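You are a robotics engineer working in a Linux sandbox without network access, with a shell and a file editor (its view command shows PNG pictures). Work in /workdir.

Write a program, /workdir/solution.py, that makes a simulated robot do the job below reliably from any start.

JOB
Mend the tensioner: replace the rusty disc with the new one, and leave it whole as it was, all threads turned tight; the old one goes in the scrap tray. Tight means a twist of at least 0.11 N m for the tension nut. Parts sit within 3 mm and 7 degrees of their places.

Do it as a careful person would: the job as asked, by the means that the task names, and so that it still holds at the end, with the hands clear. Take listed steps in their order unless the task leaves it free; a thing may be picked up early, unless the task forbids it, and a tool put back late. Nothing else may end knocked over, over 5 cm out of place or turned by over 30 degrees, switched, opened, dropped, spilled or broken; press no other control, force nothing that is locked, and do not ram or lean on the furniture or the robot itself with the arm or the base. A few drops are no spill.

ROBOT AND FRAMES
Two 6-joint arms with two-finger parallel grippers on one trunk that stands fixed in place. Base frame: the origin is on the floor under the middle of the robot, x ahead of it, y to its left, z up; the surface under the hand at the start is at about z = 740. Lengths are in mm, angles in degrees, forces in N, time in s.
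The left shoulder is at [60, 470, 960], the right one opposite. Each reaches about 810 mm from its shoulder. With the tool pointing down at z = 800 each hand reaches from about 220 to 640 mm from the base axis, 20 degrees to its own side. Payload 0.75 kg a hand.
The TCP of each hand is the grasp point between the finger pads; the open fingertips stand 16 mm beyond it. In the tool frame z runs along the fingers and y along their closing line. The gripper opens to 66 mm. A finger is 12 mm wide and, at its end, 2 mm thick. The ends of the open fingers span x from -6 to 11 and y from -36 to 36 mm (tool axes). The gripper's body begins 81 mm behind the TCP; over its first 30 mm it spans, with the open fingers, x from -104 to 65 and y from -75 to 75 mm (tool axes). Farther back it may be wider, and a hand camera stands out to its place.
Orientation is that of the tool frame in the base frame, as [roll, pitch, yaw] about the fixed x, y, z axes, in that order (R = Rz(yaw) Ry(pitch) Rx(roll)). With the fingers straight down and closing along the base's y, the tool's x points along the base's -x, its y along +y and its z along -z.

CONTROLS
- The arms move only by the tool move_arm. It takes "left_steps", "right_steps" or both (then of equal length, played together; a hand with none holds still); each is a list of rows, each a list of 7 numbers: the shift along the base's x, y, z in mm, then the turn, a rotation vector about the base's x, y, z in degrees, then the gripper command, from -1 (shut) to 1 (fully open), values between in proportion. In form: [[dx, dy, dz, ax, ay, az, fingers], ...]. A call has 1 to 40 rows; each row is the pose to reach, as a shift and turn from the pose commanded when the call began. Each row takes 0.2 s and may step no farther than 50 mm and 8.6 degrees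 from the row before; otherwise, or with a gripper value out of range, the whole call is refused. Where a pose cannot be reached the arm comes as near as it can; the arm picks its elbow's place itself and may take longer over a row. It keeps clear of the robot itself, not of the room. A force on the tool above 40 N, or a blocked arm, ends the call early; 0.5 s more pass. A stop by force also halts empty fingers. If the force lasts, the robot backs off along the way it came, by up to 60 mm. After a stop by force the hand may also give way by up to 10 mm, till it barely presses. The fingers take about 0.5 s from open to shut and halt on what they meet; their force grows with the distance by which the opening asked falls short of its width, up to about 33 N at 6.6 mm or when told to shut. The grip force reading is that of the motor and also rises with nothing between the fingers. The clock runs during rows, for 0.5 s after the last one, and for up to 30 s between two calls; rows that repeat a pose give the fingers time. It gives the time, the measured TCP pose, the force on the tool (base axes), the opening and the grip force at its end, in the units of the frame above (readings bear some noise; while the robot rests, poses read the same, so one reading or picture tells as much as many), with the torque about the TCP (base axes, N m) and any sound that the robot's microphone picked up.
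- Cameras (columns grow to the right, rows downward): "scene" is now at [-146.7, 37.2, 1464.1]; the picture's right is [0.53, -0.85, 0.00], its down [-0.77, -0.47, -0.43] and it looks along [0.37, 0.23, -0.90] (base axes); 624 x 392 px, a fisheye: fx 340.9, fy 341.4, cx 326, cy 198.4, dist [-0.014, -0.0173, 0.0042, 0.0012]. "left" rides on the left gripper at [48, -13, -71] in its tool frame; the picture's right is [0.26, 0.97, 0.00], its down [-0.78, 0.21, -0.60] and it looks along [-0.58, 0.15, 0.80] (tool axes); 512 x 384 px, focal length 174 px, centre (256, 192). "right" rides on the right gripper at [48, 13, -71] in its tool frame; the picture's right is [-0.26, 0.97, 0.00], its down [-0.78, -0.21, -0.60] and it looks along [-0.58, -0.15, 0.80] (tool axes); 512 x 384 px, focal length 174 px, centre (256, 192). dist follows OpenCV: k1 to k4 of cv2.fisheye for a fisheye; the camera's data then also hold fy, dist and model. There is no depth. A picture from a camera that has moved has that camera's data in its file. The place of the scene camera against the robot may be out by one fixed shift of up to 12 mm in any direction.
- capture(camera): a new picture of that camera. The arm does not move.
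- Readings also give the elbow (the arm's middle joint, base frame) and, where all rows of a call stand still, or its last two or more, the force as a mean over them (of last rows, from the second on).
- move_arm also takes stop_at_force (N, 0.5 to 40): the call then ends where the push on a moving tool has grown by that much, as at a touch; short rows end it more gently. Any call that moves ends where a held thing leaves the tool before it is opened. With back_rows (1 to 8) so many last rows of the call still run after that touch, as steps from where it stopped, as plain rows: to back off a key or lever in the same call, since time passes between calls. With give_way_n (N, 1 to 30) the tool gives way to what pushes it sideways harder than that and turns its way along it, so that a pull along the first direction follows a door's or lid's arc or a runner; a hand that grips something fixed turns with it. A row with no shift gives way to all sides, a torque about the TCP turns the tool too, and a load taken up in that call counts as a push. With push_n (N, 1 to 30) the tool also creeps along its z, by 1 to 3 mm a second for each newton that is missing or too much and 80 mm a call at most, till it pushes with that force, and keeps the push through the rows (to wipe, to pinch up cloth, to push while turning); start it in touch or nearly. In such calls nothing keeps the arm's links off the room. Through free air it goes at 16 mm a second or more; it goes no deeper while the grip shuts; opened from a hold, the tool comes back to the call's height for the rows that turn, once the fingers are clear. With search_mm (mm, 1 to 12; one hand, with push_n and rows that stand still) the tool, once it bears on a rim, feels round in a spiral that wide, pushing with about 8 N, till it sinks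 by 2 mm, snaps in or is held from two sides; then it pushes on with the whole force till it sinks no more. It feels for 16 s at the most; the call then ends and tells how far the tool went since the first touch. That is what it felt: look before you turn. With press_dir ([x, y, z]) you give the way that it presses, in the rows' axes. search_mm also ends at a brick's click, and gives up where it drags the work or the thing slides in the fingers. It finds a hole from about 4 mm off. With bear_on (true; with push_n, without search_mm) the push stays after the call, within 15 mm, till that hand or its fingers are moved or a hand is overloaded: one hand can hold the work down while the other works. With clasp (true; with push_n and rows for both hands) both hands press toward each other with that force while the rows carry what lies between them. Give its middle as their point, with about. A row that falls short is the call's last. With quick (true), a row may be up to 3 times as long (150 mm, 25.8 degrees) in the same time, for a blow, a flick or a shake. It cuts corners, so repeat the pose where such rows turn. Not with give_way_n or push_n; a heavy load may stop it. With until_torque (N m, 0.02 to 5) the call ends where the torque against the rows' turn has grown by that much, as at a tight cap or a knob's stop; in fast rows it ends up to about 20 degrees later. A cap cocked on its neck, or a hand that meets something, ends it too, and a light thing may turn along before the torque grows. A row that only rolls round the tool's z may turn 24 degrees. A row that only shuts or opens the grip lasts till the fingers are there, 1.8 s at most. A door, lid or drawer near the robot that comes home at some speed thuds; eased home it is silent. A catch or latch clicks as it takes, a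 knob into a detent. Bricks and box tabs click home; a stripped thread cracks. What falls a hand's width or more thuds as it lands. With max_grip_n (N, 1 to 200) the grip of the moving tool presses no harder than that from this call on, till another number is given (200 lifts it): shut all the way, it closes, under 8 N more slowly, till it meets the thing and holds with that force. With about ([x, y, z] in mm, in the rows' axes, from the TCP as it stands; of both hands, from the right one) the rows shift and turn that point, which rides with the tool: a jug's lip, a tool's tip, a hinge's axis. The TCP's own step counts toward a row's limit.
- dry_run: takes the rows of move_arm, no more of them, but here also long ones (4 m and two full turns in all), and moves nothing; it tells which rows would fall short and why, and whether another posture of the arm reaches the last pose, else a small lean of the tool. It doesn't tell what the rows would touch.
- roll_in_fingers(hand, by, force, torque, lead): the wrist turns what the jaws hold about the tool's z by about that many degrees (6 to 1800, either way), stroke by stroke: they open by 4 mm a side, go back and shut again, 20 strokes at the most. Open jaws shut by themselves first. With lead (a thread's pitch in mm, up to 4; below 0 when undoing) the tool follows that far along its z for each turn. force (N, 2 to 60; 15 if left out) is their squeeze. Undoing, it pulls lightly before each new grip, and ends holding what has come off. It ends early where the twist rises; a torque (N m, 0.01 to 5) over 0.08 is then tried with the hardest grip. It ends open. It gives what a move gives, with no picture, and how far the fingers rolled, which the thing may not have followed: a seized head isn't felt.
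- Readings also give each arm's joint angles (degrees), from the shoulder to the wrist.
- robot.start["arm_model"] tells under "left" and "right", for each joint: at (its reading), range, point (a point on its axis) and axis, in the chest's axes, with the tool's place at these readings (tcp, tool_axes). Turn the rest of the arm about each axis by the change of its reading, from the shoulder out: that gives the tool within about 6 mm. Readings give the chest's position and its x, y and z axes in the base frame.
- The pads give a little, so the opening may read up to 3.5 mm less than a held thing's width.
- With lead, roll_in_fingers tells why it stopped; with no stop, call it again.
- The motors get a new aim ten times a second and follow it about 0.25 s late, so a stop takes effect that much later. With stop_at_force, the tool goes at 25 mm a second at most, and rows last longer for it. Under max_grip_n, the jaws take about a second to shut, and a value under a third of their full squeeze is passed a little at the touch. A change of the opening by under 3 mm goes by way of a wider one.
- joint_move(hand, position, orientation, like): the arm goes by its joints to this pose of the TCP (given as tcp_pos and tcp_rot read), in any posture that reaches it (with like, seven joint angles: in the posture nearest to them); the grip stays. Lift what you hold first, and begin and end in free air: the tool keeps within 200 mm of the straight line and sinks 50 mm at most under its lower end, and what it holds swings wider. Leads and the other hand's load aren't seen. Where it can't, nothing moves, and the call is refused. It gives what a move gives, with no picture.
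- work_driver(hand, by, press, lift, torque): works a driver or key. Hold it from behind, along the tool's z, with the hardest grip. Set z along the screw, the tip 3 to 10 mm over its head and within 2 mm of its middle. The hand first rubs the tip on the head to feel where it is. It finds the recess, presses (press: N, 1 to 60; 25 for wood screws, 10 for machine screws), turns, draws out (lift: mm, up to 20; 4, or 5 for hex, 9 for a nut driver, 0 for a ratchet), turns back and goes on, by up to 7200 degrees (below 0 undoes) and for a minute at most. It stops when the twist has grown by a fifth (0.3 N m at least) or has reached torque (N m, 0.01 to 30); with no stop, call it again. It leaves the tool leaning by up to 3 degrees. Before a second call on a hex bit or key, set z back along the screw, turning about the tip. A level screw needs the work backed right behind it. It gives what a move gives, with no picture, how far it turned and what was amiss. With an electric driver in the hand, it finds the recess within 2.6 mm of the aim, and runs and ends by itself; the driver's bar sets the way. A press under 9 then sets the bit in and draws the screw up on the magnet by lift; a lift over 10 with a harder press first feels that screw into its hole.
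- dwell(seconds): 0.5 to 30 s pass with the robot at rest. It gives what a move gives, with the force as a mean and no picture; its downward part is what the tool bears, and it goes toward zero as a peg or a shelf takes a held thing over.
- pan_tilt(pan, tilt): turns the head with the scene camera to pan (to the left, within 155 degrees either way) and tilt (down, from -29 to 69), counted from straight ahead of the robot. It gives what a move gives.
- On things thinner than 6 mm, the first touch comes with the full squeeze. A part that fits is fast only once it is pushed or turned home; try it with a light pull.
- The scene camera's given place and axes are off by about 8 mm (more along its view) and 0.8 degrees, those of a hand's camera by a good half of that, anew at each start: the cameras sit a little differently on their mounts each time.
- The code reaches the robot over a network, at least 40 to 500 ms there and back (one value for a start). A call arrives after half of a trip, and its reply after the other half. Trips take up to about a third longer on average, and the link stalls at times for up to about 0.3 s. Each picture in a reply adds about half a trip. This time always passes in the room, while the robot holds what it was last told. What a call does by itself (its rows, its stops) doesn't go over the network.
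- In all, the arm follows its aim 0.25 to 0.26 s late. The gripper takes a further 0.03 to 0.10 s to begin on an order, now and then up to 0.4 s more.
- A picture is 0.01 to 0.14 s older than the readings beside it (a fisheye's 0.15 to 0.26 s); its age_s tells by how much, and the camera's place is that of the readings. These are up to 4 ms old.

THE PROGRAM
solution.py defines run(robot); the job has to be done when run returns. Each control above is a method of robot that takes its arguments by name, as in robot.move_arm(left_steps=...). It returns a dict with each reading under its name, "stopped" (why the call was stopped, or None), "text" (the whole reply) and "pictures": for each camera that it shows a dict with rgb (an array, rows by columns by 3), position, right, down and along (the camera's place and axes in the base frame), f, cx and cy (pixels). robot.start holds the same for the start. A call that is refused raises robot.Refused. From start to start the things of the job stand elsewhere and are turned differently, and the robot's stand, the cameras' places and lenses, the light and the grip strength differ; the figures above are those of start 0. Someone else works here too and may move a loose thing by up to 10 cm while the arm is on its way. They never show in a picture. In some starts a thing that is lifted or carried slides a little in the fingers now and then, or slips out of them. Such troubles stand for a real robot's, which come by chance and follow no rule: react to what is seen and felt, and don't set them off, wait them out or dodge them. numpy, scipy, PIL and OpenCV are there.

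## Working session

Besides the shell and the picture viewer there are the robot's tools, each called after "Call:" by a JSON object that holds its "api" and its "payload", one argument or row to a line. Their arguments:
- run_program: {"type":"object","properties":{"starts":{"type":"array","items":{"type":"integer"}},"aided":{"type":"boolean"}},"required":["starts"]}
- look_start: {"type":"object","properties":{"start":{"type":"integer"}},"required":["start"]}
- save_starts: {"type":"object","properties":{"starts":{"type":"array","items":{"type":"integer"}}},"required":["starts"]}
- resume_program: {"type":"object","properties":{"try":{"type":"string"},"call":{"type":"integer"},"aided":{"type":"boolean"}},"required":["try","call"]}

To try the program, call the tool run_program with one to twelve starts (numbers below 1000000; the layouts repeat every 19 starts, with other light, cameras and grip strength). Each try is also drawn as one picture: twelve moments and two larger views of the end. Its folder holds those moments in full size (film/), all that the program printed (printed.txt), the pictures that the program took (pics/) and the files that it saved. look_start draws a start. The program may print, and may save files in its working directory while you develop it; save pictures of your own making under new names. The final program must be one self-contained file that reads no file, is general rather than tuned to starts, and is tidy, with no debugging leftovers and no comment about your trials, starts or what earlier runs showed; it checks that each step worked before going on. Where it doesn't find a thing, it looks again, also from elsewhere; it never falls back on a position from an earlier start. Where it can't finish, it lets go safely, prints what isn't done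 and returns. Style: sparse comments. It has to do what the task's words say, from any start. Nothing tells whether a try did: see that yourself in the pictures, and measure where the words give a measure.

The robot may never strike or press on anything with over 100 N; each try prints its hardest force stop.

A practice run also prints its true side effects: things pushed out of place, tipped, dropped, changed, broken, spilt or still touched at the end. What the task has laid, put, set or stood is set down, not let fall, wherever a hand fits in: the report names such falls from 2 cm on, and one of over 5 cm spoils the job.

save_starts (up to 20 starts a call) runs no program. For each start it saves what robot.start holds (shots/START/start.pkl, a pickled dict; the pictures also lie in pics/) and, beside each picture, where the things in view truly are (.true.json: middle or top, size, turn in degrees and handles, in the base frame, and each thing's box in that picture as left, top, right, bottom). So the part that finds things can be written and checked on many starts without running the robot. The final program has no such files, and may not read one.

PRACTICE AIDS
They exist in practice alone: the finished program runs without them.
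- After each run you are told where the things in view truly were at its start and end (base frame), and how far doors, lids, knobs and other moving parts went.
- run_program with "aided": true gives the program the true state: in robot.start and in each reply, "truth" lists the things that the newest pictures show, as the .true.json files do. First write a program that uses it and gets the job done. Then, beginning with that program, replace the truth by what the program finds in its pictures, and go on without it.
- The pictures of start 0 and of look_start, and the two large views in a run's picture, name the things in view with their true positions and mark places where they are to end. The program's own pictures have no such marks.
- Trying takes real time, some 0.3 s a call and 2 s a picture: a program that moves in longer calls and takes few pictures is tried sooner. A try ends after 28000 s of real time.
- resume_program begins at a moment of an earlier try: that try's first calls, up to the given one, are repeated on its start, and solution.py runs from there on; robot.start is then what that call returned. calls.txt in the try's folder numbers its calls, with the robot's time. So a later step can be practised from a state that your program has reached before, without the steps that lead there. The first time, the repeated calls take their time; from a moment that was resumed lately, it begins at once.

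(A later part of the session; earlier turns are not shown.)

```bash
cd /workdir && cat src/40_arm.py
```

```text
class Chain:
    """Kinematics of one arm in the base frame; angles in degrees."""

    def __init__(self, model, chest):
        self.zero = np.array(model["at"])[JOINTS]
        self.points = np.array(model["point"])[JOINTS] + chest
        self.axes = unit(np.array(model["axis"])[JOINTS])
        self.tool = (np.array(model["tcp"]) + chest, from_axes(model["tool_axes"]))
        self.shoulder = self.points[1]
        self.span = norm(self.points[2] - self.points[1]) + norm(self.points[4] - self.points[2])
        self.hand = norm(self.tool[0] - self.points[4])

    def forward(self, q, jacobian=False):
        turn, shift, axes, points = np.eye(3), np.zeros(3), [], []
        for axis, point, angle in zip(self.axes, self.points, q - self.zero):
            axes.append(turn @ axis)
            points.append(turn @ point + shift)
            step = rot(axis * angle)
            turn, shift = turn @ step, shift + turn @ (point - step @ point)
        pose = (turn @ self.tool[0] + shift, turn @ self.tool[1])
        if not jacobian:
            return pose
        return pose, np.vstack([np.radians(np.cross(axes, pose[0] - points)).T, np.array(axes).T])

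    def inverse(self, pose, q):
        q = np.array(q, float)
        for _ in range(60):
            (place, axes), jac = self.forward(q, True)
            error = np.r_[pose[0] - place, rotvec(pose[1] @ axes.T)]
            if np.abs(error).max() < 2e-3:
                break
            step = np.linalg.solve(jac.T @ jac + 1e-3 * np.eye(6), jac.T @ error)
            q += step * min(1, 8 / np.abs(step).max())
            q[2] = max(q[2], 16.0)
        return q

    def blend(self, q, pose):
        """Joint angles made finer by the pose reading."""
        (place, axes), jac = self.forward(q, True)
        weighted = jac.T * np.array([0.3, 0.3, 0.3, 0.7, 0.7, 0.7])
        error = np.r_[pose[0] - place, rotvec(pose[1] @ axes.T)]
        return q + np.linalg.solve(weighted @ jac + np.eye(6), weighted @ error)


class Arm:
    """One arm, moved by its joints with allowance for their sag and friction."""

    STRAIGHTEST = 36.0

    def __init__(self, robot, side):
        self.robot, self.side = robot, side
        self.sign = 1 if side == "left" else -1
        self.chain = Chain(robot.start["arm_model"][side], np.round(robot.start["chest position"]))
        self.spin = np.sign(self.chain.axes[5] @ self.chain.tool[1][:, 2])
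        self.kit = (np.zeros(3), np.eye(3))
        self.error = np.zeros(12)  # joint offsets, a shift of the whole arm, the block's x, y and yaw
        self.doubt = np.diag(np.array([1.5, 0.6, 0.6, 3, 2.5, 3, 12, 12, 3, 1, 1, 1]) ** 2.0)
        self.trim = np.zeros((2, 6))
        self.cast = np.ones(3)
        self.opening = OPEN
        self.command = self.looked_from = None
        self.read(robot.start)
        place, axes = self.chain.forward(self.q)
        view = View(robot.start["pictures"][side])
        self.given_mount = (axes.T @ (view.pose[0] - place), axes.T @ view.pose[1])
        self.mount = fit_mount(view, self.given_mount)

    def read(self, reply):
        self.reply = reply
        pose = (np.array(reply[self.side + "_tcp_pos"]), from_rpy(reply[self.side + "_tcp_rot"]))
        self.q = self.chain.blend(np.array(reply[self.side + "_joint angles"])[JOINTS], pose)
        self.gap = reply[self.side + "_finger_gap"]

    def twist(self):
        """The torque that resists a clockwise turn of the tool, with the joint's friction."""
        return -from_rpy(self.reply[self.side + "_tcp_rot"])[:, 2] @ self.reply[self.side + "_moment"]

    def pose(self, q=None, error=None):
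        """The tool's true pose in the kit frame."""
        error = self.error if error is None else error
        place, axes = self.chain.forward((self.q if q is None else q) + error[:6])
        return (place + error[6:9] - self.kit[0]) @ self.kit[1], self.kit[1].T @ axes

    def where(self, point):
        place, axes = self.pose()
        return place + axes @ point

    def shoulder(self):
        return (self.chain.shoulder + self.error[6:9] - self.kit[0]) @ self.kit[1]

    def distance(self, spot):
        """Level distance from the shoulder to a spot."""
        return norm(np.asarray(spot)[..., :2] - self.shoulder()[:2])

    def heading(self, spot):
        way = spot[:2] - self.shoulder()[:2]
        return np.degrees(np.arctan2(way[1], way[0]))

    def within_reach(self, target, axes, point, elbow=STRAIGHTEST):
        """These tool axes, leaning outward as far as it takes to keep the elbow bent."""
        way = target - self.shoulder()
        outward = np.cross(unit(way * [1, 1, 0]), UP)
        limit = self.chain.span * np.cos(np.radians(elbow - 11.3) / 2)
        hand = axes @ (point + self.chain.hand * UP)
        if norm(way - hand) < limit:
            return axes
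        lean = 0
        for step in 32 / 2 ** np.arange(10):
            lean += step * (norm(way - rot(outward * (lean + step)) @ hand) > limit)
        return rot(outward * lean) @ axes

    def joints_for(self, target, axes, point, near):
        """Joint readings that put a point of the tool at the target."""
        axes = self.kit[1] @ self.within_reach(target, axes, point)
        place = self.kit[0] + self.kit[1] @ target - self.error[6:9] - axes @ point
        return self.chain.inverse((place, axes), near + self.error[:6]) - self.error[:6]

    def lag(self, q, way):
        """Reading less command of each joint when it slides that way (0: at ease)."""
        lever = norm((self.chain.forward(q)[0] - self.chain.shoulder)[:2])
        sag = np.array([0, 0.003 * lever, 0.35, 0, 0, 0])
        friction = np.array([0.13, 0.0023 * lever, 0.45, 0.15, 0.22, 0.13])
        sag += self.trim.mean(0)
        friction += (self.trim[0] - self.trim[1]) / 2
        return sag - way * friction

    def jump(self, pose):
        """Go to a base-frame pose by the joints, which also fixes what is commanded."""
        angles = Rotation.from_matrix(pose[1]).as_euler("xyz", degrees=True)
        self.read(self.robot.joint_move(hand=self.side, position=pose[0].tolist(), orientation=angles.tolist(),
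                                        like=np.insert(self.q, 2, 0.0).tolist()))
        self.command = None if self.reply["stopped"] else pose

    def send(self, commands, openings=None, **options):
        """Play joint commands as rows; False if the call was cut short."""
        if self.command is None:
            self.resume()
        rows = []
        for i, q in enumerate(commands):
            pose = self.chain.forward(q)
            opening = self.opening if openings is None else openings[i]
            rows.append(np.r_[pose[0] - self.command[0], rotvec(pose[1] @ self.command[1].T),
                              np.clip(2 * opening / OPEN - 1, -1, 1)].tolist())
        self.read(self.robot.move_arm(**{self.side + "_steps": rows}, **options))
        self.opening = opening
        self.command = None if self.reply["stopped"] else pose
        return self.command is not None

    def resume(self):
        for _ in range(3):
            self.jump(self.chain.forward(self.q - self.lag(self.q, 0)))
            if self.command is not None:
                return
        raise Trouble(f"the {self.side} arm is blocked")

    def follow(self, path, learn=True):
        """Take the joints through a list of readings and leave them at ease."""
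        path = np.vstack([self.q, path])
        steps = np.diff(path, axis=0)
        busy = np.abs(path - path[0]).max(0) > [0.02, 0.04, 0.1, 0.05, 0.05, 0.2]
        ways = np.sign(steps) * busy
        commands = [path[0] - self.lag(path[0], 0.8 * ways[0])]
        commands += [q - self.lag(q, way) for q, way in zip(path[1:], ways)]
        commands += [commands[-1], path[-1] - self.lag(path[-1], 0)]
        if not all(self.send(commands[i:i + 40]) for i in range(0, len(commands), 40)):
            return False
        if learn:
            slid = (path[-1] - path[max(0, len(path) - 5)]) * ways[-1] > 0.25
            miss = np.clip(self.q - path[-1], -0.4, 0.4)
            self.trim[(ways[-1] > 0).astype(int), range(6)] += 0.35 * miss * slid
            self.trim = np.clip(self.trim, -0.8, 0.8)
        return True

    def line(self, q, target, axes, point, stride):
        """Joint readings along a straight line from the posture q, the wrist staying in its range."""
        place, start = self.pose(q)
        place = place + start @ point
        swung = rot(np.degrees(np.cross(start[:, 2], axes[:, 2]))) @ start
        spin = self.spin * ((q[5] + self.spin * rotvec(swung.T @ axes)[2] + 180) % 360 - 180 - q[5])
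        swing = rotvec(axes @ (start @ rot(spin * UP)).T)
        count = int(max(1, np.ceil(norm(target - place) / stride), np.ceil((norm(swing) + abs(spin)) / 6)))
        path = []
        for share in np.arange(1, count + 1) / count:
            turned = rot(share * swing) @ start @ rot(share * spin * UP)
            q = self.joints_for(place + share * (target - place), turned, point, q)
            path.append(q)
        return path

    def move(self, target, axes, point, stride=20.0, learn=True):
        """Carry a point of the tool along a straight line to the target."""
        return self.follow(self.line(self.q, target, axes, point, stride), learn)

    def nudge(self, target, point, level_only=False, gain=1.0):
        """A small correction of position alone, by the three joints that do it most cleanly."""
        error = (target - self.where(point)) * gain
        joints = [0, 4] if level_only else [0, 4, 1]
        jac = np.zeros((3, 6))
        for j in joints:
            place, axes = self.pose(self.q + 0.1 * np.eye(6)[j])
            jac[:, j] = (place + axes @ point - self.where(point)) / 0.1
        step = np.zeros(6)
        step[joints] = np.linalg.solve(jac[:len(joints), joints], error[:len(joints)])
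        return self.follow([self.q + np.clip(step, -1.5, 1.5)], learn=False)

    def settle(self, target, axes, point, across=0.7, along=1.2, tries=8):
        """Move there and correct until the point is within these level and upright bounds."""
        for _ in range(3):
            if norm(target - self.where(point)) > 4 or norm(rotvec(axes @ self.pose()[1].T)) > 1.5 + 3 * bool(_):
                self.move(target, axes, point)
        for _ in range(tries):
            error = target - self.where(point)
            if norm(error[:2]) < across and abs(error[2]) < along:
                return True
            self.nudge(target, point, level_only=abs(error[2]) < 0.8 * along)
        return False

    def fingers(self, opening, rows=2, **options):
        self.send([self.q - self.lag(self.q, 0)] * rows, [opening] * rows, **options)

    def roll(self, by, opening, stride=23.0, **options):
        """Set the fingers, then turn the last joint alone; positive is anticlockwise from above."""
        count = int(np.ceil(abs(by) / stride))
        spin = -self.spin * np.eye(6)[5]
        rest = self.q - self.lag(self.q, 0)
        commands = [rest] * (1 if opening == self.opening else 3 if opening else 5)
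        commands += [rest + spin * by * (i + 1) / count for i in range(count)]
        before = self.q
        self.send(commands, [opening] * len(commands), **options)
        return (self.q - before) @ spin

    def look(self):
        """A hand picture in the kit frame; its edges correct the arm's calibration."""
        view = View(self.robot.capture(camera=self.side)["pictures"][self.side])
        view.balance(self.cast)
        axes = view.pose[1] @ self.given_mount[1].T
        self.q = self.chain.blend(self.q, (view.pose[0] - axes @ self.given_mount[0], axes))
        self.mount = self.mount or fit_mount(view, self.given_mount)
        if self.mount is None:
            return None
        if self.looked_from is None:
            starts = [np.r_[np.zeros(6), x, y, 0, self.error[9:]] for x in (0, -20, 20) for y in (0, -20, 20)]
            fits = [self.match(view, start, (24, 16, 10, 6, 3, 2)) for start in starts]
        else:
            way = 3 + np.abs(self.q - self.looked_from)[:5].sum() + 0.05 * abs(self.q - self.looked_from)[5]
            self.doubt += np.diag(np.repeat([0, 0.01 * way, 0.03 * way, 1.5], 3) ** 2)
            fits = [self.match(view, self.error, (10, 6, 3, 2))]
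        agreeing, on_plate, error, doubt = max(fits, key=lambda fit: fit[0])
        if agreeing >= (85 if self.looked_from is None else 20):
            self.error, self.doubt, self.looked_from = error, doubt, self.q
        if self.looked_from is None:
            return None
        view.pose, view.tool, view.shows_plate = self.eye(self.error), self.pose(), on_plate >= 15
        for finger in finger_points(self.gap, (0, 60)).reshape(2, -1, 3):
            view.hide(view.tool[0] + finger @ view.tool[1].T)
        cast = colour_cast(view)
        view.balance(cast)
        self.cast *= cast
        return view

    def eye(self, error):
        place, axes = self.pose(error=error)
        return place + axes @ self.mount[0], axes @ self.mount[1]

    def match(self, view, error, reaches):
        def misfit(error):
            eye = self.eye(error)
            return np.r_[view.misfit(*board, eye), view.misfit(*plate, seen_from(eye, error[9:]))]

        information = np.linalg.inv(self.doubt)
        for reach in reaches:
            board = box_edges(view, self.eye(error), reach, BOARD_BOX, board_edge)
            plate = box_edges(view, seen_from(self.eye(error), error[9:]), reach, PLATE_BOX, plate_edge)
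            error, total = robust_fit(misfit, error, self.error, information, reach / 5, 0.4 + reach / 8, 3)
        agree = np.abs(misfit(error)) < 0.5
        return agree.sum(), agree[len(board[0]):].sum(), error, np.linalg.inv(total)

    def post(self, height):
        return np.r_[self.error[9:11], height]
```

```bash
cd /workdir && sed -n 1,320p src/50_job.py
```

```text
def hand_points(gap):
    """Samples of the fingers, the gripper's body and the camera in the tool frame."""
    body = [(x, y, -81) for x in np.linspace(-104, 65, 13) for y in np.linspace(-75, 75, 12)]
    camera = [(x, y, -55) for x in np.linspace(35, 85, 5) for y in np.linspace(-40, 40, 7)]
    fingers = finger_points(gap, (0, 8, 16, 26, 38, 50, 62, 74, 86, 96)).reshape(-1, 2, 2, 3)
    return np.vstack([fingers.reshape(-1, 3), fingers.mean(1).reshape(-1, 3), body, camera])


def level_gaps(points, things):
    """Level distance of points from things given as rows of x, y, yaw, half sizes, rounding, top."""
    way = (points[:, None, :2] - things[:, :2]) @ [1, 1j] * np.exp(-1j * np.radians(things[:, 2]))
    out = np.abs(np.stack([way.real, way.imag], -1)) - things[:, 3:5]
    return norm(np.maximum(out, 0)) + np.minimum(out.max(-1), 0) - things[:, 5]


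def room(points, things):
    level, above = level_gaps(points, things), points[:, 2:] - things[:, 6]
    return np.where((level > 0) & (above > 0), np.hypot(level, above), np.maximum(level, above)).min()


class Job:
    SLIDING_GRIP, LIGHT_GRIP, FIRM_GRIP, FULL_GRIP = 8, 11, 24, 200
    TIGHT, TWIST_NOISE = 0.125, 0.03
    FREE_RUN = 1750  # degrees that the nut turns before it can be near its seat

    def __init__(self, robot):
        self.robot = robot
        self.arms = [Arm(robot, side) for side in ("left", "right")]
        disc = (17, 10, 803, np.array([3, 0, 12.8]), (17.2, -1.8, 4.4), (3.3, 5.6))
        self.rusty = Part("rusty disc", *disc, ("rust",))
        self.disc = Part("new disc", *disc, ("grey",), on_post=False)
        self.cup = Part("spring cup", 13, 11, 813.8, np.array([3, 0, 13.3]), (13, -4, 6.8), (3.2, 4.5), ("green",))
        self.spring = Part("tension spring", 8.5, 18, 826, np.array([3.2, 0, 14.3]), (8.1, -7, 8.9), (6.9, 9.1),
                           ("grey", "blue"))
        self.nut = Part("tension nut", 16, 16, 843, np.array([0.7, 0, 7.5]), (15.8, -1, 8.1), (3.2, 9.1),
                        ("grey",))
        self.parts = [self.rusty, self.disc, self.cup, self.spring, self.nut]
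        self.arm = self.worker = self.wanted = self.tray = None
        self.held = self.held_point = self.held_axis = None
        self.upright = self.lean = self.square = None
        self.wound, self.drag, self.twist = 0, [0.06], None

    # Room to move

    def things(self, skip=()):
        """What the hand must keep clear of; the robot's platform and the post come first."""
        arm = self.worker
        x, y, yaw = arm.error[9:]
        platform = (arm.error[6:9] - arm.kit[0]) @ arm.kit[1]
        things = [(*platform[:2], -rotvec(arm.kit[1])[2], 183, 900, 0, 820), (x, y, 0, 0, 0, 7, POST_TOP),
                  (x, y, yaw, 40, 55, 0, 768), (x, y, yaw, 30, 45, 0, PLATE), (x, y, yaw, 12, 38, 0, 792)]
        if self.tray is not None and "tray" not in skip:
            x, y, yaw = self.tray
            for a, b in ((43.5, 0), (-43.5, 0), (0, 53.5), (0, -53.5)):
                wall = rot(yaw * UP) @ [a, b, 0]
                things.append((x + wall[0], y + wall[1], yaw, 45 - abs(a), 55 - abs(b), 0, TRAY_RIM))
        for part in self.parts:
            if part is self.held or part in skip:
                continue
            if part.on_post:
                things.append((*arm.error[9:], 0, 0, part.radius, part.seat + part.height / 2))
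            elif part.place is not None:
                things.append((*part.place[:2], 0, 0, 0, part.radius + 1, part.place[2] + part.depth(part.axis)))
        return np.array(things)

    def stance(self, arm, target, point, gap, penalty, skip=()):
        """The best tool axes for working at a target, with their cost."""
        points, things, options = hand_points(gap) - point, self.things(skip), []
        for turn in range(-160, 161, 10):
            for lean in (self.lean, -36, -28, -20, -10, 10, 20, 28, 36):
                axes = arm.within_reach(target + 20 * UP, down(arm.heading(target) + turn, lean), point, 42)
                placed = target + points @ axes.T
                upper = placed[points[:, 2] < -25]
                free = min(room(placed, things), upper[:, 2].min() - BOARD - 3)
                slant = angle_between(axes[:, 2], -UP)
                cost = (penalty(axes) + 0.01 * abs(turn) + 0.05 * slant + max(0, slant - 36)
                        + 0.15 * max(0, 12 - free) + 3 * max(0, 4 - free) + 0.05 * max(0, placed[:, 0].max() - 200))
                options.append((cost, axes))
        return min(options, key=lambda option: option[0])

    def travel(self, target, axes, point):
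        """Go up, across and down to the target, as low as is clear."""
        arm, target = self.arm, np.array(target, float)
        points = hand_points(arm.gap)
        if self.held:
            points = np.vstack([points, self.held_points()])
        things = self.things()
        for _ in range(3):
            place, start = arm.where(point), arm.pose()[1]
            if norm(place - target) < 5 and norm(rotvec(axes @ start.T)) < 8:
                return
            for height in max(place[2], target[2]) + np.arange(0, 150, 10):
                rise = arm.line(arm.q, np.r_[place[:2], height], start, point, 15)
                across = arm.line(rise[-1], np.r_[target[:2], height], axes, point, 22)
                if all(room(at + points @ turned.T, things) > 6 for at, turned in map(arm.pose, across)):
                    break
            arrived = arm.follow(rise + rise[-1:] * 2 + across + across[-1:] * 2
                                 + arm.line(across[-1], target, axes, point, 15))
            self.check_grip()
            if arrived:
                return
        raise Trouble(f"the {arm.side} arm is blocked")

    def rise(self, height):
        """Raise the fingertips to this height."""
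        arm = self.arm
        for _ in range(3):
            tips = arm.where(TIP * UP)
            if tips[2] > height - 3 or arm.move(np.r_[tips[:2], height], arm.pose()[1], TIP * UP, 10, False):
                return

    def use(self, arm):
        """Change hands: the one at work withdraws, the other takes its bearings."""
        if arm is self.arm:
            return
        if self.arm:
            self.rise(930)
            self.withdraw(self.arm)
        self.arm = arm
        if arm and arm.looked_from is None:
            if self.worker:
                arm.error[9:] = self.worker.error[9:]
            for x, y in ((-30, 130), (-60, 170), (0, 90)):
                arm.move(np.array([x, y * arm.sign, 950]), down(-90 * arm.sign), np.zeros(3))
                view = arm.look()
                if view:
                    return self.notice(view)
            raise Trouble(f"the {arm.side} hand's camera does not find the board")

    def withdraw(self, arm):
        arm.jump((np.array([330.0, 400.0 * arm.sign, 1030.0]), down(-45 * arm.sign)))

    # Looking

    def survey(self):
        for arm in self.arms:
            self.withdraw(arm)
        for pan, tilt in ((0, 55), (12, 50), (-12, 50), (0, 62)):
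            self.robot.pan_tilt(pan=pan, tilt=tilt)
            self.robot.dwell(seconds=0.5)
            kit = find_kit(View(self.robot.capture(camera="scene")["pictures"]["scene"]))
            if kit:
                break
        else:
            raise Trouble("the tensioner is not to be seen")
        for arm in self.arms:
            arm.kit = kit
        self.worker = min(self.arms, key=lambda arm: arm.distance((0, 0)))
        self.use(self.worker)
        self.face_post()
        for view in self.lookouts():
            self.notice(view)
            if self.tray is not None and self.disc.place is not None:
                return
        raise Trouble("the scrap tray or the new disc is not to be seen")

    def face_post(self):
        """Choose how the hand stands at the post, and so how parts must sit in it."""
        top = self.worker.post(POST_TOP)
        self.upright = self.worker.within_reach(top, down(self.worker.heading(top)), TIP * UP, 43)
        self.lean = angle_between(self.upright[:, 2], -UP)
        self.square = UP @ self.upright

    def lookouts(self):
        """Pictures of the board and its surroundings from one place after another."""
        for arm in sorted(self.arms, key=lambda arm: arm is not self.arm):
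            self.use(arm)
            for x, y, turn in ((-40, 10, -60), (-60, 120, 0), (-40, -80, -90), (-50, 40, -160), (20, 160, -45)):
                self.travel((x, y * arm.sign, 930), down(turn * arm.sign), np.zeros(3))
                yield arm.look()

    def notice(self, view):
        """Note the tray and any loose part that this picture shows."""
        tray = find_tray(view, self.tray)
        self.tray = self.tray if tray is None else tray
        loose = [part for part in self.parts if not part.on_post and part is not self.held]
        for part in loose:
            if part.place is not None and self.in_sight(view, part.place) and not self.see(view, part):
                part.place = None
        for part in loose:
            if part.place is None:
                self.see(view, part)

    def unhidden(self, view, points):
        rays = np.vstack([points + share * (view.pose[0] - points) for share in np.arange(0.05, 0.7, 0.03)])
        return room(rays, self.things([part for part in self.parts if not part.on_post] + ["tray"])) > 3

    def in_sight(self, view, place):
        points = place + 22 * ring(UP, 8)
        return (not view.hidden(view.project(points)).any() and self.unhidden(view, points)
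                and unit(view.pose[0] - place)[2] > 0.7 and norm(view.pose[0] - place) < 300)

    def see(self, view, part):
        """Fit a loose part where it is thought to be or, if that is not known, anywhere."""
        expected = part.place is not None
        others = self.things([part, "tray"])[1:]
        spots = [part.place] if expected else [
            spot for spot in odd_spots(view, part.radius)
            if unit(view.pose[0] - spot)[2] > 0.55 and level_gaps(spot[None], others).min() > 0
            and self.unhidden(view, spot) and all(norm(spot - decoy) > 20 for decoy in part.decoys)]
        fits = [fit for spot in spots if (fit := fit_loose(view, part, spot, expected))]
        if fits:
            part.place, part.axis, _ = max(fits, key=lambda fit: fit[2])
            flat = np.ptp(floor(part.place + 0.6 * part.radius * ring(UP, 8))) == 0
            if abs(part.axis[2]) > (0.96 if flat else 0.99):
                part.axis = UP * np.sign(part.axis[2])
        return bool(fits)

    def on_post(self, view, part, heights=()):
        """Whether the picture shows the part on the post; the nut is sought near these heights."""
        place, share = self.worker.post(part.seat), 1
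        if part is self.nut:
            place, _, share = max((fit_part(view, part, self.worker.post(height), UP, np.diag([0.7, 0.7, 2]), 1.5)
                                   for height in heights), key=lambda fit: fit[2])
        part.on_post = share > 0.35 and hue_of(view, place) == part.hues[0]
        if part.on_post:
            part.place, part.axis = place, UP
        return part.on_post

    def over_post(self, height, point):
        """Hover over the post and look; the block is sought anew if it has moved."""
        arm = self.arm
        for _ in range(3):
            self.travel(arm.post(height), self.upright, point)
            view = self.look_in_hand() if self.held else arm.look()
            if view.shows_plate:
                return view
            self.rise(930)
            arm.error[9:] = find_block(arm.look(), arm.error[9:])
            self.face_post()
        raise Trouble("the tensioner is not to be seen")

    def locate(self, part):
        """Find a part that has gone astray."""
        for _ in range(2):
            self.use(self.worker)
            if self.on_post(self.over_post(870, TIP * UP), part, part.seat + np.array([0, 3, 6])):
                return
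            for view in self.lookouts():
                self.notice(view)
                if part.place is not None:
                    return
            part.decoys.clear()
        raise Trouble(f"the {part.name} is not to be seen")

    # Holding

    def grip(self, part, force=FULL_GRIP):
        arm = self.arm
        place, axes = arm.pose()
        self.held, self.held_point, self.held_axis = part, (part.place - place) @ axes * [1, 0, 1], part.axis @ axes
        arm.fingers(0, 3, max_grip_n=force)
        self.check_grip()

    def held_points(self):
        """Samples of the held part's two faces in the tool frame."""
        return np.vstack([self.held_point + end * self.held.height * self.held_axis
                          + share * self.held.radius * ring(self.held_axis, 12)
                          for end in (-0.5, 0.5) for share in (0.4, 1)])

    def check_grip(self):
        if self.held and not -5 < self.arm.gap - 2 * self.held.radius < 2:
            raise Slip

    def look_in_hand(self):
        """See how the held part sits in the fingers."""
        view, part = self.arm.look(), self.held
        place, axes = view.tool
        fits = []
        for shift, turn in ((0, 0), (4, 0), (0, 20), (0, -20), (4, 20), (4, -20), (8, 0), (2, 45), (2, -45)):
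            fits.append(fit_part(view, part, place + axes @ (self.held_point * [1, 0, 1] + shift * UP),
                                 axes @ rot([0, turn, 0]) @ self.held_axis, axes * [2, 0.4, 2], 5))
            if fits[0][2] > 0.6:
                break
        middle, axis, share = max(fits, key=lambda fit: fit[2] + 0.1 * (fit is fits[0]))
        if share > 0.35:
            self.held_point, self.held_axis = (middle - place) @ axes, unit(axis @ axes * [1, 0.3, 1])
        view.hide(place + self.held_points() @ axes.T)
        return view

    def release(self):
        """Open the fingers and note where the part was left."""
        arm, part = self.arm, self.held
        part.place, part.axis = arm.where(self.held_point), arm.pose()[1] @ self.held_axis
        self.held = None
        arm.fingers(2 * part.radius + 12)

    def pick(self, part):
        """Lift a loose part, with the wanted arm if that can get at it."""
        gap = 2 * part.radius + 14

        def askew(axes):
            axis = part.axis @ axes
            off = angle_between(axis, self.square)
            return 40 * abs(axis[1]) + 0.25 * off + 3 * (off > 4)

        options = [(*self.stance(arm, part.place, part.hold, gap, askew, [part]), arm) for arm in self.arms]
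        cost, axes, arm = min(options, key=lambda option: option[0] + 7 * (option[2] is not self.wanted))
        if cost > 70:
            raise Trouble(f"the {part.name} lies out of reach")
        self.use(arm)
        arm.fingers(gap)
        planned = part.place, part.axis
        self.travel(part.place + 32 * UP, axes, part.hold)
        view = arm.look()
        if not self.see(view, part):
            part.decoys.append(part.place)
            part.place = None
            return self.notice(view)
        if norm(part.place - planned[0]) > 8 or angle_between(part.axis, planned[1]) > 10:
            return
        for _ in range(3):
            tips = part.place + (finger_points(2 * part.radius + 6, [0]) - part.hold) @ axes.T
            ground = np.maximum(floor(tips), part.place[2] - part.depth(part.axis))
            target = part.place + max(0, 1 + (ground - tips[:, 2]).max()) * UP
            if norm(target - arm.where(part.hold)) < 1.6:
                break
            arm.settle(target, axes, part.hold, 0.8, 1.0)
            if not self.see(arm.look(), part):
                raise Slip
```

```bash
cd /workdir && sed -n 320,610p src/50_job.py
```

```text
                raise Slip
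        part.decoys.clear()
        self.grip(part)
        arm.move(target + 25 * UP, axes, part.hold, 6, False)
        self.check_grip()
        self.look_in_hand()

    def set_down(self, spot, ground, axes):
        arm, part = self.arm, self.held
        target = np.r_[spot[:2], ground + part.depth(axes @ self.held_axis)]
        self.travel(target + 8 * UP, axes, self.held_point)
        for _ in range(3):
            arm.move(target - UP, axes, self.held_point, 2, False)
            self.check_grip()
            if arm.where(self.held_point)[2] < target[2] + 1.5:
                break
        self.release()
        self.rise(target[2] + 30)
        if not self.see(arm.look(), part):
            raise Slip

    def level_stance(self, spot, ground):
        """Cost and tool axes for setting the held part down at a spot, as level as may be."""
        target = np.r_[spot[:2], ground + self.held.height / 2]
        return self.stance(self.arm, target, self.held_point, 2 * self.held.radius + 12,
                           lambda axes: 0.4 * angle_between(axes @ self.held_axis, UP) + 20 * abs(axes[2, 1]))

    def park(self):
        """Set the held part on a free spot of the board that the wanted arm reaches."""
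        spots = np.array([(x, y, BOARD) for x in range(-100, 41, 10) for y in range(-160, 161, 10)])
        cost = sum(np.maximum(0, arm.distance(spots) - 580) for arm in (self.arm, self.wanted)) + 0.1 * norm(spots[:, :2])
        for _ in range(5):
            gaps = level_gaps(spots, self.things())
            crowded = 2 * np.maximum(0, 95 - gaps[:, :2]).sum(1) + 0.1 * np.maximum(0, 50 - gaps.min(1)) ** 2
            spot = spots[(cost + crowded).argmin()]
            axes = self.level_stance(spot, BOARD)[1]
            self.travel(spot + 75 * UP - 15 * axes[:, 0], axes, self.held_point)
            view = self.look_in_hand()
            patch = view.project(np.vstack([spot + radius * ring(UP, 16) for radius in (6, 13, 20)]))
            if ((blueness(view.sample(patch[None])[0]) > 0.11) | view.hidden(patch)).mean() > 0.85:
                break
            cost += 500 * (norm(spots - spot) < 50)
            self.notice(view)
        self.set_down(spot, BOARD, axes)

    # The tray

    def in_tray(self, part):
        return not part.on_post and (np.abs(seen_from((part.place, np.eye(3)), self.tray)[0][:2]) < (30, 40)).all()

    def scrap(self):
        nearer = min(self.arms, key=lambda arm: arm.distance(self.tray))
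        if self.arm.distance(self.tray) > max(680, nearer.distance(self.tray) + 30):
            self.wanted = nearer
            return
        tray = self.tray
        axes = self.level_stance(tray, TRAY_FLOOR)[1]
        self.travel(np.r_[tray[:2], 850], axes, self.held_point)
        self.tray = find_tray(self.look_in_hand(), tray)
        if self.tray is None:
            self.park()
            for view in self.lookouts():
                self.notice(view)
                if self.tray is not None:
                    return
            raise Trouble("the scrap tray is not to be seen")
        if norm(self.tray - tray) < 10:
            self.set_down(self.tray, TRAY_FLOOR, axes)

    # The post

    def pull_off(self, part):
        self.use(self.worker)
        arm = self.arm
        arm.fingers(2 * part.radius + 12)
        view = self.over_post(max(POST_TOP, part.seat + part.height / 2 + 6) + 16, part.hold)
        if not self.on_post(view, part, part.seat + np.array([0, 3, 6])):
            raise Slip
        if part is self.nut:
            self.unscrew()
        else:
            arm.settle(part.place, self.upright, part.hold, 0.9, 1.1)
            self.grip(part)
        for _ in range(8):
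            place = arm.where(self.held_point)
            if place[2] > POST_TOP + part.height / 2 + 7:
                part.on_post = False
                self.look_in_hand()
                if arm.where(self.held_point)[2] > POST_TOP + part.height / 2 + 5:
                    return
            arm.move(arm.post(min(place[2] + 22, POST_TOP + part.height / 2 + 12)), arm.pose()[1],
                     self.held_point, 4, False)
            self.check_grip()
        raise Trouble(f"the {part.name} does not come off")

    def put_on(self):
        """Lower the held part over the post, trying a little to each side if it meets the tip."""
        arm, part = self.arm, self.held
        touch = POST_TOP - 0.7 + part.height / 2
        for offset in np.vstack([np.zeros((2, 3)), 1.3 * ring(UP, 4), 2.4 * ring(UP, 6)]):
            self.over_post(touch + 10, self.held_point)
            off = np.degrees(np.cross(self.upright @ self.held_axis, UP))
            if angle_between(self.held_axis, self.square) > 8:
                return self.park()
            axes = arm.within_reach(arm.post(touch), rot(0.7 * off) @ self.upright, self.held_point, 41)
            arm.settle(arm.post(touch + 5) + offset, axes, self.held_point, 1.5, 2.5)
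            arm.settle(arm.post(touch + 2.5) + offset, axes, self.held_point, 0.45, 1.3)
            for _ in range(2):
                if arm.where(self.held_point)[2] > touch + (1 if part is self.nut else -2.5):
                    arm.move(arm.post(touch - 3.5 - _) + offset, arm.pose()[1], self.held_point, 1.5, False)
                    self.check_grip()
            if part is self.nut:
                if self.start_thread():
                    return
            elif arm.where(self.held_point)[2] < touch - 2.5 and self.slide_down():
                return
            arm.move(arm.post(touch + 10), axes, self.held_point, 3, False)
            self.check_grip()
        self.park()

    def slide_down(self):
        arm, part = self.arm, self.held
        stalls = 0
        while stalls < 3 and (height := arm.where(self.held_point)[2]) > part.seat + 1.5:
            step = 7 if stalls or height > POST_TOP + part.height / 2 - 8 else 16
            arm.move(arm.post(max(height - step, part.seat - 0.5)), arm.pose()[1], self.held_point, 2.5, False)
            self.check_grip()
            stalls += arm.where(self.held_point)[2] > height - 1
        if arm.where(self.held_point)[2] > POST_TOP + part.height / 2 - 10:
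            return False
        self.release()
        self.rise(POST_TOP + 10)
        part.on_post = self.on_post(arm.look(), part, [part.seat])
        if not part.on_post:
            raise Slip
        return True

    # The nut

    def wind_back(self, turn):
        """Open the fingers and set them round the nut, turned by this much."""
        arm, axes = self.arm, self.upright @ rot(-turn * UP)
        arm.roll(turn + arm.spin * arm.q[5], 2 * self.nut.radius + 12)
        arm.settle(arm.post(self.nut.place[2]), axes, self.nut.hold, 0.8, 2.2)

    def nut_height(self, rise=0.0):
        nut = self.nut
        if not self.on_post(self.arm.look(), nut, nut.place[2] + np.unique([0, rise])):
            raise Slip
        return nut.place[2] - nut.height / 2

    def nut_follows(self):
        """Pull lightly: a free nut comes along, on a caught one the fingers slide."""
        arm, nut = self.arm, self.nut
        arm.fingers(0, max_grip_n=self.SLIDING_GRIP)
        for _ in range(3):
            place, height = arm.where(nut.hold), nut.place[2]
            arm.move(place + 7 * UP, arm.pose()[1], nut.hold, 2, False)
            if self.nut_height(arm.where(nut.hold)[2] - place[2]) > POST_TOP + 3.5:
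                return True
            if nut.place[2] < height + 2 and not arm.reply["stopped"]:
                break
        return False

    def unscrew(self):
        arm, nut = self.arm, self.nut
        swing = 120 - 8 * min(self.lean, 7)
        for stroke in range(int(2000 / swing)):
            self.wind_back(-swing)
            arm.roll(2 * swing, 0, 16, max_grip_n=self.LIGHT_GRIP if stroke else self.FIRM_GRIP)
            if nut.place[2] - nut.height / 2 < POST_TOP - 2.5:
                self.nut_height()
            elif self.nut_follows():
                return self.grip(nut)
        raise Trouble("the nut does not come undone")

    def start_thread(self):
        arm, nut = self.arm, self.nut
        self.wound = -arm.roll(-150 + 10 * min(self.lean, 7), 0, 10, max_grip_n=self.FIRM_GRIP)
        self.check_grip()
        nut.place = arm.where(self.held_point)
        if self.nut_follows():
            self.grip(nut)
            return False
        self.held, nut.on_post = None, True
        return True

    def tighten(self, nut):
        """Run the nut down in long strokes, then feel for its seat."""
        arm = self.arm
        swing = 104 - 7 * min(self.lean, 7)
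        for _ in range(int(1800 / swing)):
            self.wind_back(swing)
            if self.wound + 2 * swing < self.FREE_RUN and nut.place[2] > nut.seat + 1.2:
                self.wound -= arm.roll(-2 * swing, 0, 12, max_grip_n=self.LIGHT_GRIP)
                self.drag.append(arm.twist())
            elif twist := self.snug(2 * swing):
                arm.fingers(2 * nut.radius + 12)
                self.rise(POST_TOP + 20)
                if self.nut_height() > nut.seat - nut.height / 2 + 2.5:
                    raise Trouble("the nut jams above its seat")
                self.twist = twist
                return
            self.nut_height()
        raise Trouble("the nut does not come tight")

    def snug(self, most):
        """One stroke in steps, short ones once the nut resists; gives the twist if it is surely enough."""
        arm = self.arm
        arm.fingers(0, 3, max_grip_n=self.FIRM_GRIP)
        command, end, twists = arm.q - arm.lag(arm.q, 0), self.wound + most, []
        while self.wound < end and len(twists) < 30:
            step = 3 if max(twists[-2:], default=1) > 0.07 else 10
            self.wound += step
            command[5] += step * arm.spin
            if not arm.send([command] * 2) or arm.gap < 2 * self.nut.radius - 5:
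                break
            twists.append(arm.twist() - np.median(self.drag))
            for count in range(2, len(twists) + 1):
                if np.mean(twists[-count:]) > self.TIGHT + 3 * self.TWIST_NOISE / np.sqrt(count):
                    return np.mean(twists[-count:])
        return None

    # The whole job

    def bring(self, part, done, when_held, when_on_post):
        """Work on a part until it is as it should be, making up for slips."""
        self.wanted = self.worker
        for _ in range(16):
            try:
                if self.held:
                    if self.arm is self.wanted:
                        when_held()
                    else:
                        self.park()
                elif part.place is None and not part.on_post:
                    self.locate(part)
                elif done(part):
                    return
                elif part.on_post:
                    when_on_post(part)
                else:
                    self.pick(part)
                    if self.held and part is not self.rusty and angle_between(self.held_axis, self.square) > 7:
                        self.park()
            except Slip:
                self.held, part.place, part.on_post = None, None, False
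                self.arm.fingers(2 * part.radius + 12)
                self.rise(865)
                self.arm.fingers(OPEN)
        raise Trouble(f"the {part.name} keeps going astray")

    def steps(self):
        yield "find the tensioner, the tray and the new disc", self.survey
        for part in (self.nut, self.spring, self.cup):
            yield f"take off the {part.name}", partial(
                self.bring, part, lambda part: not part.on_post, self.park, self.pull_off)
        yield "put the rusty disc in the tray", partial(self.bring, self.rusty, self.in_tray, self.scrap, self.pull_off)
        for part in (self.disc, self.cup, self.spring, self.nut):
            yield f"put on the {part.name}", partial(self.bring, part, lambda part: part.on_post, self.put_on, None)
        yield "tighten the nut", partial(self.bring, self.nut, lambda _: self.twist, self.put_on, self.tighten)

    def finish(self):
        """Put down whatever is held and take the hand clear."""
        if self.held and not self.held.on_post:
            with suppress(Trouble, Slip, self.robot.Refused):
                self.park()
        if self.arm:
            with suppress(Trouble, self.robot.Refused):
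                self.arm.fingers(max(self.arm.opening, min(OPEN, self.arm.gap + 12)))
                self.use(None)


def run(robot):
    job = Job(robot)
    steps = list(job.steps())
    try:
        while steps:
            steps[0][1]()
            steps.pop(0)
        print(f"The tensioner is mended, its nut tight at {job.twist:.2f} N m, the rusty disc in the tray.")
    except (Trouble, robot.Refused) as trouble:
        print(f"Stopped: {trouble}. Not done: {'; '.join(name for name, _ in steps)}.")
    job.finish()
```

```bash
cd /workdir && cat dev/lib.py dev/ed.py dev/build.sh dev/sum.sh dev/s.sh dev/d.sh; ls dev; cat dev/harness*.py 2>/dev/null | head -150
```

```text
import glob,pickle,sys
exec(''.join(open(f).read() for f in sorted(glob.glob('/workdir/src/*.py'))))
np.set_printoptions(suppress=True,linewidth=220,precision=2)
def loadp(f):
    out=[]
    with open(f,'rb') as f:
        while 1:
            try: out.append(pickle.load(f))
            except Exception: break
    return out
def load(d): return loadp(d+'/log.pkl')
def views(d):
    out=[]
    for x in loadp(d+'/views.pkl'):
        v=View.__new__(View); v.__dict__.update(x); v.rgb=v.rgb.astype(np.float32); out.append(v)
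    return out
def tile(ims,cols,out='/workdir/pics/a.png'):
    h=max(i.shape[0] for i in ims);w=max(i.shape[1] for i in ims); rows=-(-len(ims)//cols)
    G=np.zeros((rows*h,cols*w,3),np.uint8)
    for k,i in enumerate(ims): G[k//cols*h:k//cols*h+i.shape[0],k%cols*w:k%cols*w+i.shape[1]]=i
    cv2.imwrite(out,G)
def crop(v,c,half,sc,pts=(),label=''):
    c=np.round(c).astype(int); im=cv2.getRectSubPix(v.rgb[...,::-1].astype(np.uint8),(2*half+1,2*half+1),(float(c[0]),float(c[1])))
    im=cv2.resize(im,None,fx=sc,fy=sc,interpolation=cv2.INTER_CUBIC)
    for P,col in pts:
        for p in np.reshape(P,(-1,2)):
            p=((p-c+half+.5)*sc).astype(int)
            if 0<=p[0]<im.shape[1] and 0<=p[1]<im.shape[0]: im[p[1],p[0]]=col; im[p[1]-1,p[0]]=col; im[p[1],p[0]-1]=col
    cv2.putText(im,label,(3,12),0,0.4,(0,0,0),3);cv2.putText(im,label,(3,12),0,0.4,(0,255,255),1)
    return im
class _R:
    start=pickle.load(open('/workdir/shots/0/start.pkl','rb'))
def mkjob(): return Job(_R)
TN={'new disc':'disc'}
def truth(v,part):
    t=v.truth.get(TN.get(part.name,part.name)); return t
class F:
    def __init__(s,n): s.p='/workdir/'+n; s.s=open(s.p).read()
    def r(s,a,b):
        assert a in s.s,a; s.s=s.s.replace(a,b); open(s.p,'w').write(s.s); return s
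    def cut(s,a,z,b):
        i=s.s.index(a); j=s.s.index(z,i+1) if z else len(s.s); s.s=s.s[:i]+b+s.s[j:]; open(s.p,'w').write(s.s); return s
B,V,P,A,J,H=[F(n) for n in ('src/10_base.py','src/20_view.py','src/30_parts.py','src/40_arm.py','src/50_job.py','dev/harness.py')]
#!/bin/bash
cd /workdir
if [ "$1" = final ]; then cat src/*.py > solution.py
else cat src/*.py dev/harness.py "$@" > solution.py
cat >> solution.py <<'X'

_run=run
def run(robot):
    _run(_Log(robot))
X
echo "_RESUME='$RESUME'.split()" >> solution.py
fi
python3 -m py_compile solution.py
#!/bin/bash
# sum.sh 021 : one line of steps per run
for d in /workdir/runs/$1*; do echo -n "$(basename $d): "; grep -E '>>|##|stopped|sound|REFUSED' $d/dbg.txt | python3 -c "
import sys,re
o=[]
for l in sys.stdin:
    n=re.match(r'\[(\d+)',l)[1]; l=l.replace('tension nut','N').replace('tension spring','S').replace('spring cup','C').replace('rusty disc','R').replace('new disc','D'); w=l.split()
    if w[2]=='>>':
        if w[3] not in('set_down','unscrew','finish'): o.append(w[3].replace('pull_','').replace('put_','').replace('_down','')+(''.join(w[4:5]) if w[3] not in('slide_down','start_thread','tighten') else '')+n)
    elif w[2]=='##': o.append('##SLIP:'+w[5]+n)
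    else: o.append('!'+' '.join(l.split('):')[-1].split()[:4])+'@'+n)
print(*o)"; done
#!/bin/bash
# s.sh run from to : story (no moves)
/workdir/dev/d.sh $1 ${2:-0} ${3:-9999} ${4:-150} | grep -E '>>|==|##|stopped|twist|sound|REFUSED' | sed 's/tension //; s/\. / /g; s/\.,/,/g'
#!/bin/bash
# d.sh run from to : dbg lines by call number
awk -v a=$2 -v b=$3 '{n=substr($1,2)+0; if(n>=a&&n<=b)print}' /workdir/runs/$1/dbg.txt | sed 's/(array(//g; s/  */ /g; s/\[ /[/g' | cut -c1-${4:-200}
an1.py
base0.py
build.sh
cal005.pkl
cands.py
d.sh
e1.py
e2.py
e3.py
e4.py
e5.py
e6.py
e7.py
ed.py
feat.py
fing.py
geo.py
geo2.py
geo3.py
harness.py
kin.py
lib.py
modelfit.py
mont.py
moved.py
s.sh
strokes.py
sum.sh
vis0.py

# ---- dev harness
import pickle as _pk, time as _time, traceback as _tb
np.set_printoptions(suppress=True,linewidth=220,precision=2)
_T={'t':0,'n':0,'truth':{},'pic':0}
class _Log:
    def __init__(s,robot):
        s._r=robot; s.start=robot.start; s.Refused=robot.Refused; s._old=[]
        if _RESUME:
            with open('/workdir/'+_RESUME[0]+'/log.pkl','rb') as f: s._old=[_pk.load(f) for _ in range(int(_RESUME[1])+1)]
            s.start=s._old.pop(0)[2]
        s._f=open('log.pkl','wb'); s._put('start',{},s.start)
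    def _put(s,n,k,o):
        _T['t']=o.get('time',_T['t'])
        for t in o.get('truth') or []: _T['truth'][t['name']]=t
        _pk.dump((n,k,o),s._f); s._f.flush()
    def __getattr__(s,n):
        def f(**k):
            try:
                if s._old:
                    n0,k0,o=s._old.pop(0); assert n0==n,('replay diverged',_T['n']+1,n0,n)
                else: o=getattr(s._r,n)(**k)
            except s.Refused as e:
                dbg('REFUSED',n,e); raise
            _T['n']+=1; s._put(n,k,o)
            ex=[l for l in o['text'].split('\n') if not l.startswith(('time:','left_','right_','chest','head pan','taken','left joints allow','right joints allow'))]
            if ex or o['stopped']: dbg('  !',n,o['stopped'],ex)
            return o
        return f
_dbgf=open('dbg.txt','w')
def dbg(*a): print(f"[{_T['n']} {_T['t']:.0f}s]",*a,file=_dbgf,flush=True)
def tr(n):
    t=_T['truth'].get(n); b=_T['truth'].get('service board')
    return None if not t or not b else (np.array(t['centre'])-[b['centre'][0]+30,b['centre'][1],0],t.get('yaw'),t.get('tilt'))
_vf=open('views.pkl','wb')
_mt=Arm.match
def _mt2(s,*a):
    r=_mt(s,*a); _T['ag']=f'{r[0]}/{r[1]}'; return r
Arm.match=_mt2
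_look=Arm.look
def _look2(self):
    e0=self.where(np.zeros(3)); v=_look(self)
    if v is not None:
        v.n=_T['n']; _pk.dump(dict(v.__dict__,rgb=v.rgb.astype(np.uint8),side=self.side,mount=self.mount,held=(lambda j:j and j.held and (j.held.name,j.held_point,j.held_axis))(_T.get('job')),block=self.error[9:].copy(),truth={k:tr(k) for k in ('disc','rusty disc','spring cup','tension spring','tension nut','scrap tray','tensioner block')}),_vf); _vf.flush()
    dbg('look',self.side,_T.get('ag'),'tcp',self.where(np.zeros(3)),'shift',self.where(np.zeros(3))-e0,'tilt',np.degrees(self.pose()[1][:2,2]),'gap',self.gap,'block',self.error[9:],tr('tensioner block'))
    return v
Arm.look=_look2
_follow=Arm.follow
def _follow2(self,path,*a,**k):
    q0=self.q.copy(); r=_follow(self,path,*a,**k)
    dbg('   mv',self.side[0],len(path),'tcp',self.pose()[0].round(1),'err',(self.pose()[0]-self.pose(np.array(path[-1]))[0]).round(1),'dq',path[-1]-q0,'miss',self.q-path[-1],'F',self.reply[self.side+'_force'],'g',self.gap)
    return r
Arm.follow=_follow2
_N={'new disc':'disc'}
def _err(name,place,axis):
    t=tr(_N.get(name,name))
    return 'no truth' if t is None else f"err {(place-t[0]).round(1)} tilt {angle_between(axis,UP):.0f}/{t[2]}"
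def _wrap(n,after=None):
    f=getattr(Job,n)
    def g(s,*a,**k):
        _T['job']=s
        p=[x.name for x in a if isinstance(x,Part)] or (s.held and [s.held.name]) or ''
        if not after: dbg('>>',n,*p)
        try: r=f(s,*a,**k)
        except Slip as e:
            if not hasattr(e,'told'):
                e.told=1; dbg('## SLIP in',n,*p,_tb.extract_tb(e.__traceback__)[-1].name,'gap',s.arm.gap,[tr(_N.get(x,x)) for x in p])
            raise
        if after: after(s,r,*a)
        return r
    setattr(Job,n,g)
for _n in 'locate pick set_down park scrap pull_off put_on slide_down unscrew start_thread tighten snug finish'.split(): _wrap(_n)
_wrap('see',lambda s,r,v,p: dbg('== see',p.name,r,_err(p.name,p.place,p.axis) if r else tr(_N.get(p.name,p.name)),'%.2f'%_T.pop('share',0)))
_wrap('on_post',lambda s,r,v,p,h: dbg('== on_post',p.name,r,_err(p.name,p.place,p.axis) if r else '',tr(_N.get(p.name,p.name)),'%.2f'%_T.pop('share',0)))
_wrap('look_in_hand',lambda s,r: dbg('== in_hand',s.held.name,s.held_point,'off %.1f'%angle_between(s.held_axis,s.square),_err(s.held.name,s.arm.where(s.held_point),s.arm.pose()[1]@s.held_axis),'%.2f'%_T.pop('share',0)))
_wrap('notice',lambda s,r,v: dbg('== tray',s.tray,tr('scrap tray')))
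_fp=fit_part
def fit_part(*a,**k):
    r=_fp(*a,**k); _T['share']=max(_T.get('share',0),r[2]); return r
_tw=Arm.twist
def _tw2(s):
    r=_tw(s); dbg('   twist %.2f'%r,'q6 %.1f'%s.q[5],tr('tension nut'),tr('tensioner block')); return r
Arm.twist=_tw2
```

```bash
cd /workdir && dev/build.sh final && wc -l solution.py
```

```text
1405 solution.py
```

Call:
{"api": "run_program", "payload": {
  "starts": [10]
}}

```text
start 10: the program ran to its end; ended at 607 s after 343 calls; force stops 0; side effects: none; picture: runs/022_start10/film.png
truly, at the start (base frame, mm): disc middle [260.0, 109.0, 753.0], turned 82.0 degrees; spring cup middle [340.0, -10.0, 814.0], turned -90.0 degrees; tension nut middle [340.0, -10.0, 843.0], turned -90.0 degrees; rusty disc middle [340.0, -10.0, 803.0], turned -90.0 degrees; scrap top [340.0, -145.0, 752.0], turned -90.0 degrees; tensioner block middle [340.0, -10.0, 795.0], turned -90.0 degrees; service board middle [310.0, -10.0, 744.0], turned -90.0 degrees; scrap tray middle [340.0, -145.0, 759.0], turned -90.0 degrees; embroidery hoop middle [504.0, 189.0, 744.0], turned -20.0 degrees; tensioner leaflet middle [630.0, -85.0, 873.0], turned -90.0 degrees; lint roller middle [460.0, 410.0, 766.0], turned -85.0 degrees; sponge middle [550.0, 360.0, 756.0]; embroidery hoop middle [673.0, 202.0, 744.0], turned 40.0 degrees
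truly, at the end (base frame, mm): disc middle [339.0, -7.0, 803.0], turned 92.0 degrees; spring cup middle [339.0, -7.0, 814.0], turned -93.0 degrees; tension nut middle [339.0, -8.0, 843.0], turned -137.0 degrees; rusty disc middle [339.0, -145.0, 757.0], turned 165.0 degrees; scrap top [340.0, -145.0, 752.0], turned -90.0 degrees; lint roller middle [460.0, 410.0, 766.0], turned -85.0 degrees; sponge middle [550.0, 360.0, 756.0]; scrap tray middle [340.0, -145.0, 759.0], turned -90.0 degrees; embroidery hoop middle [504.0, 189.0, 744.0], turned -20.0 degrees; linen square middle [593.0, -523.0, 753.0], its own corners [[459.0, -390.0, 753.0], [467.0, -647.0, 759.0], [710.0, -648.0, 753.0], [704.0, -392.0, 759.0]], 100% lying open; wool pressing mat middle [590.0, -520.0, 746.0], turned -90.0 degrees; folded fabric middle [670.0, 440.0, 748.0], turned -87.0 degrees
The tensioner is mended, its nut tight at 0.20 N m, the rusty disc in the tray.
```

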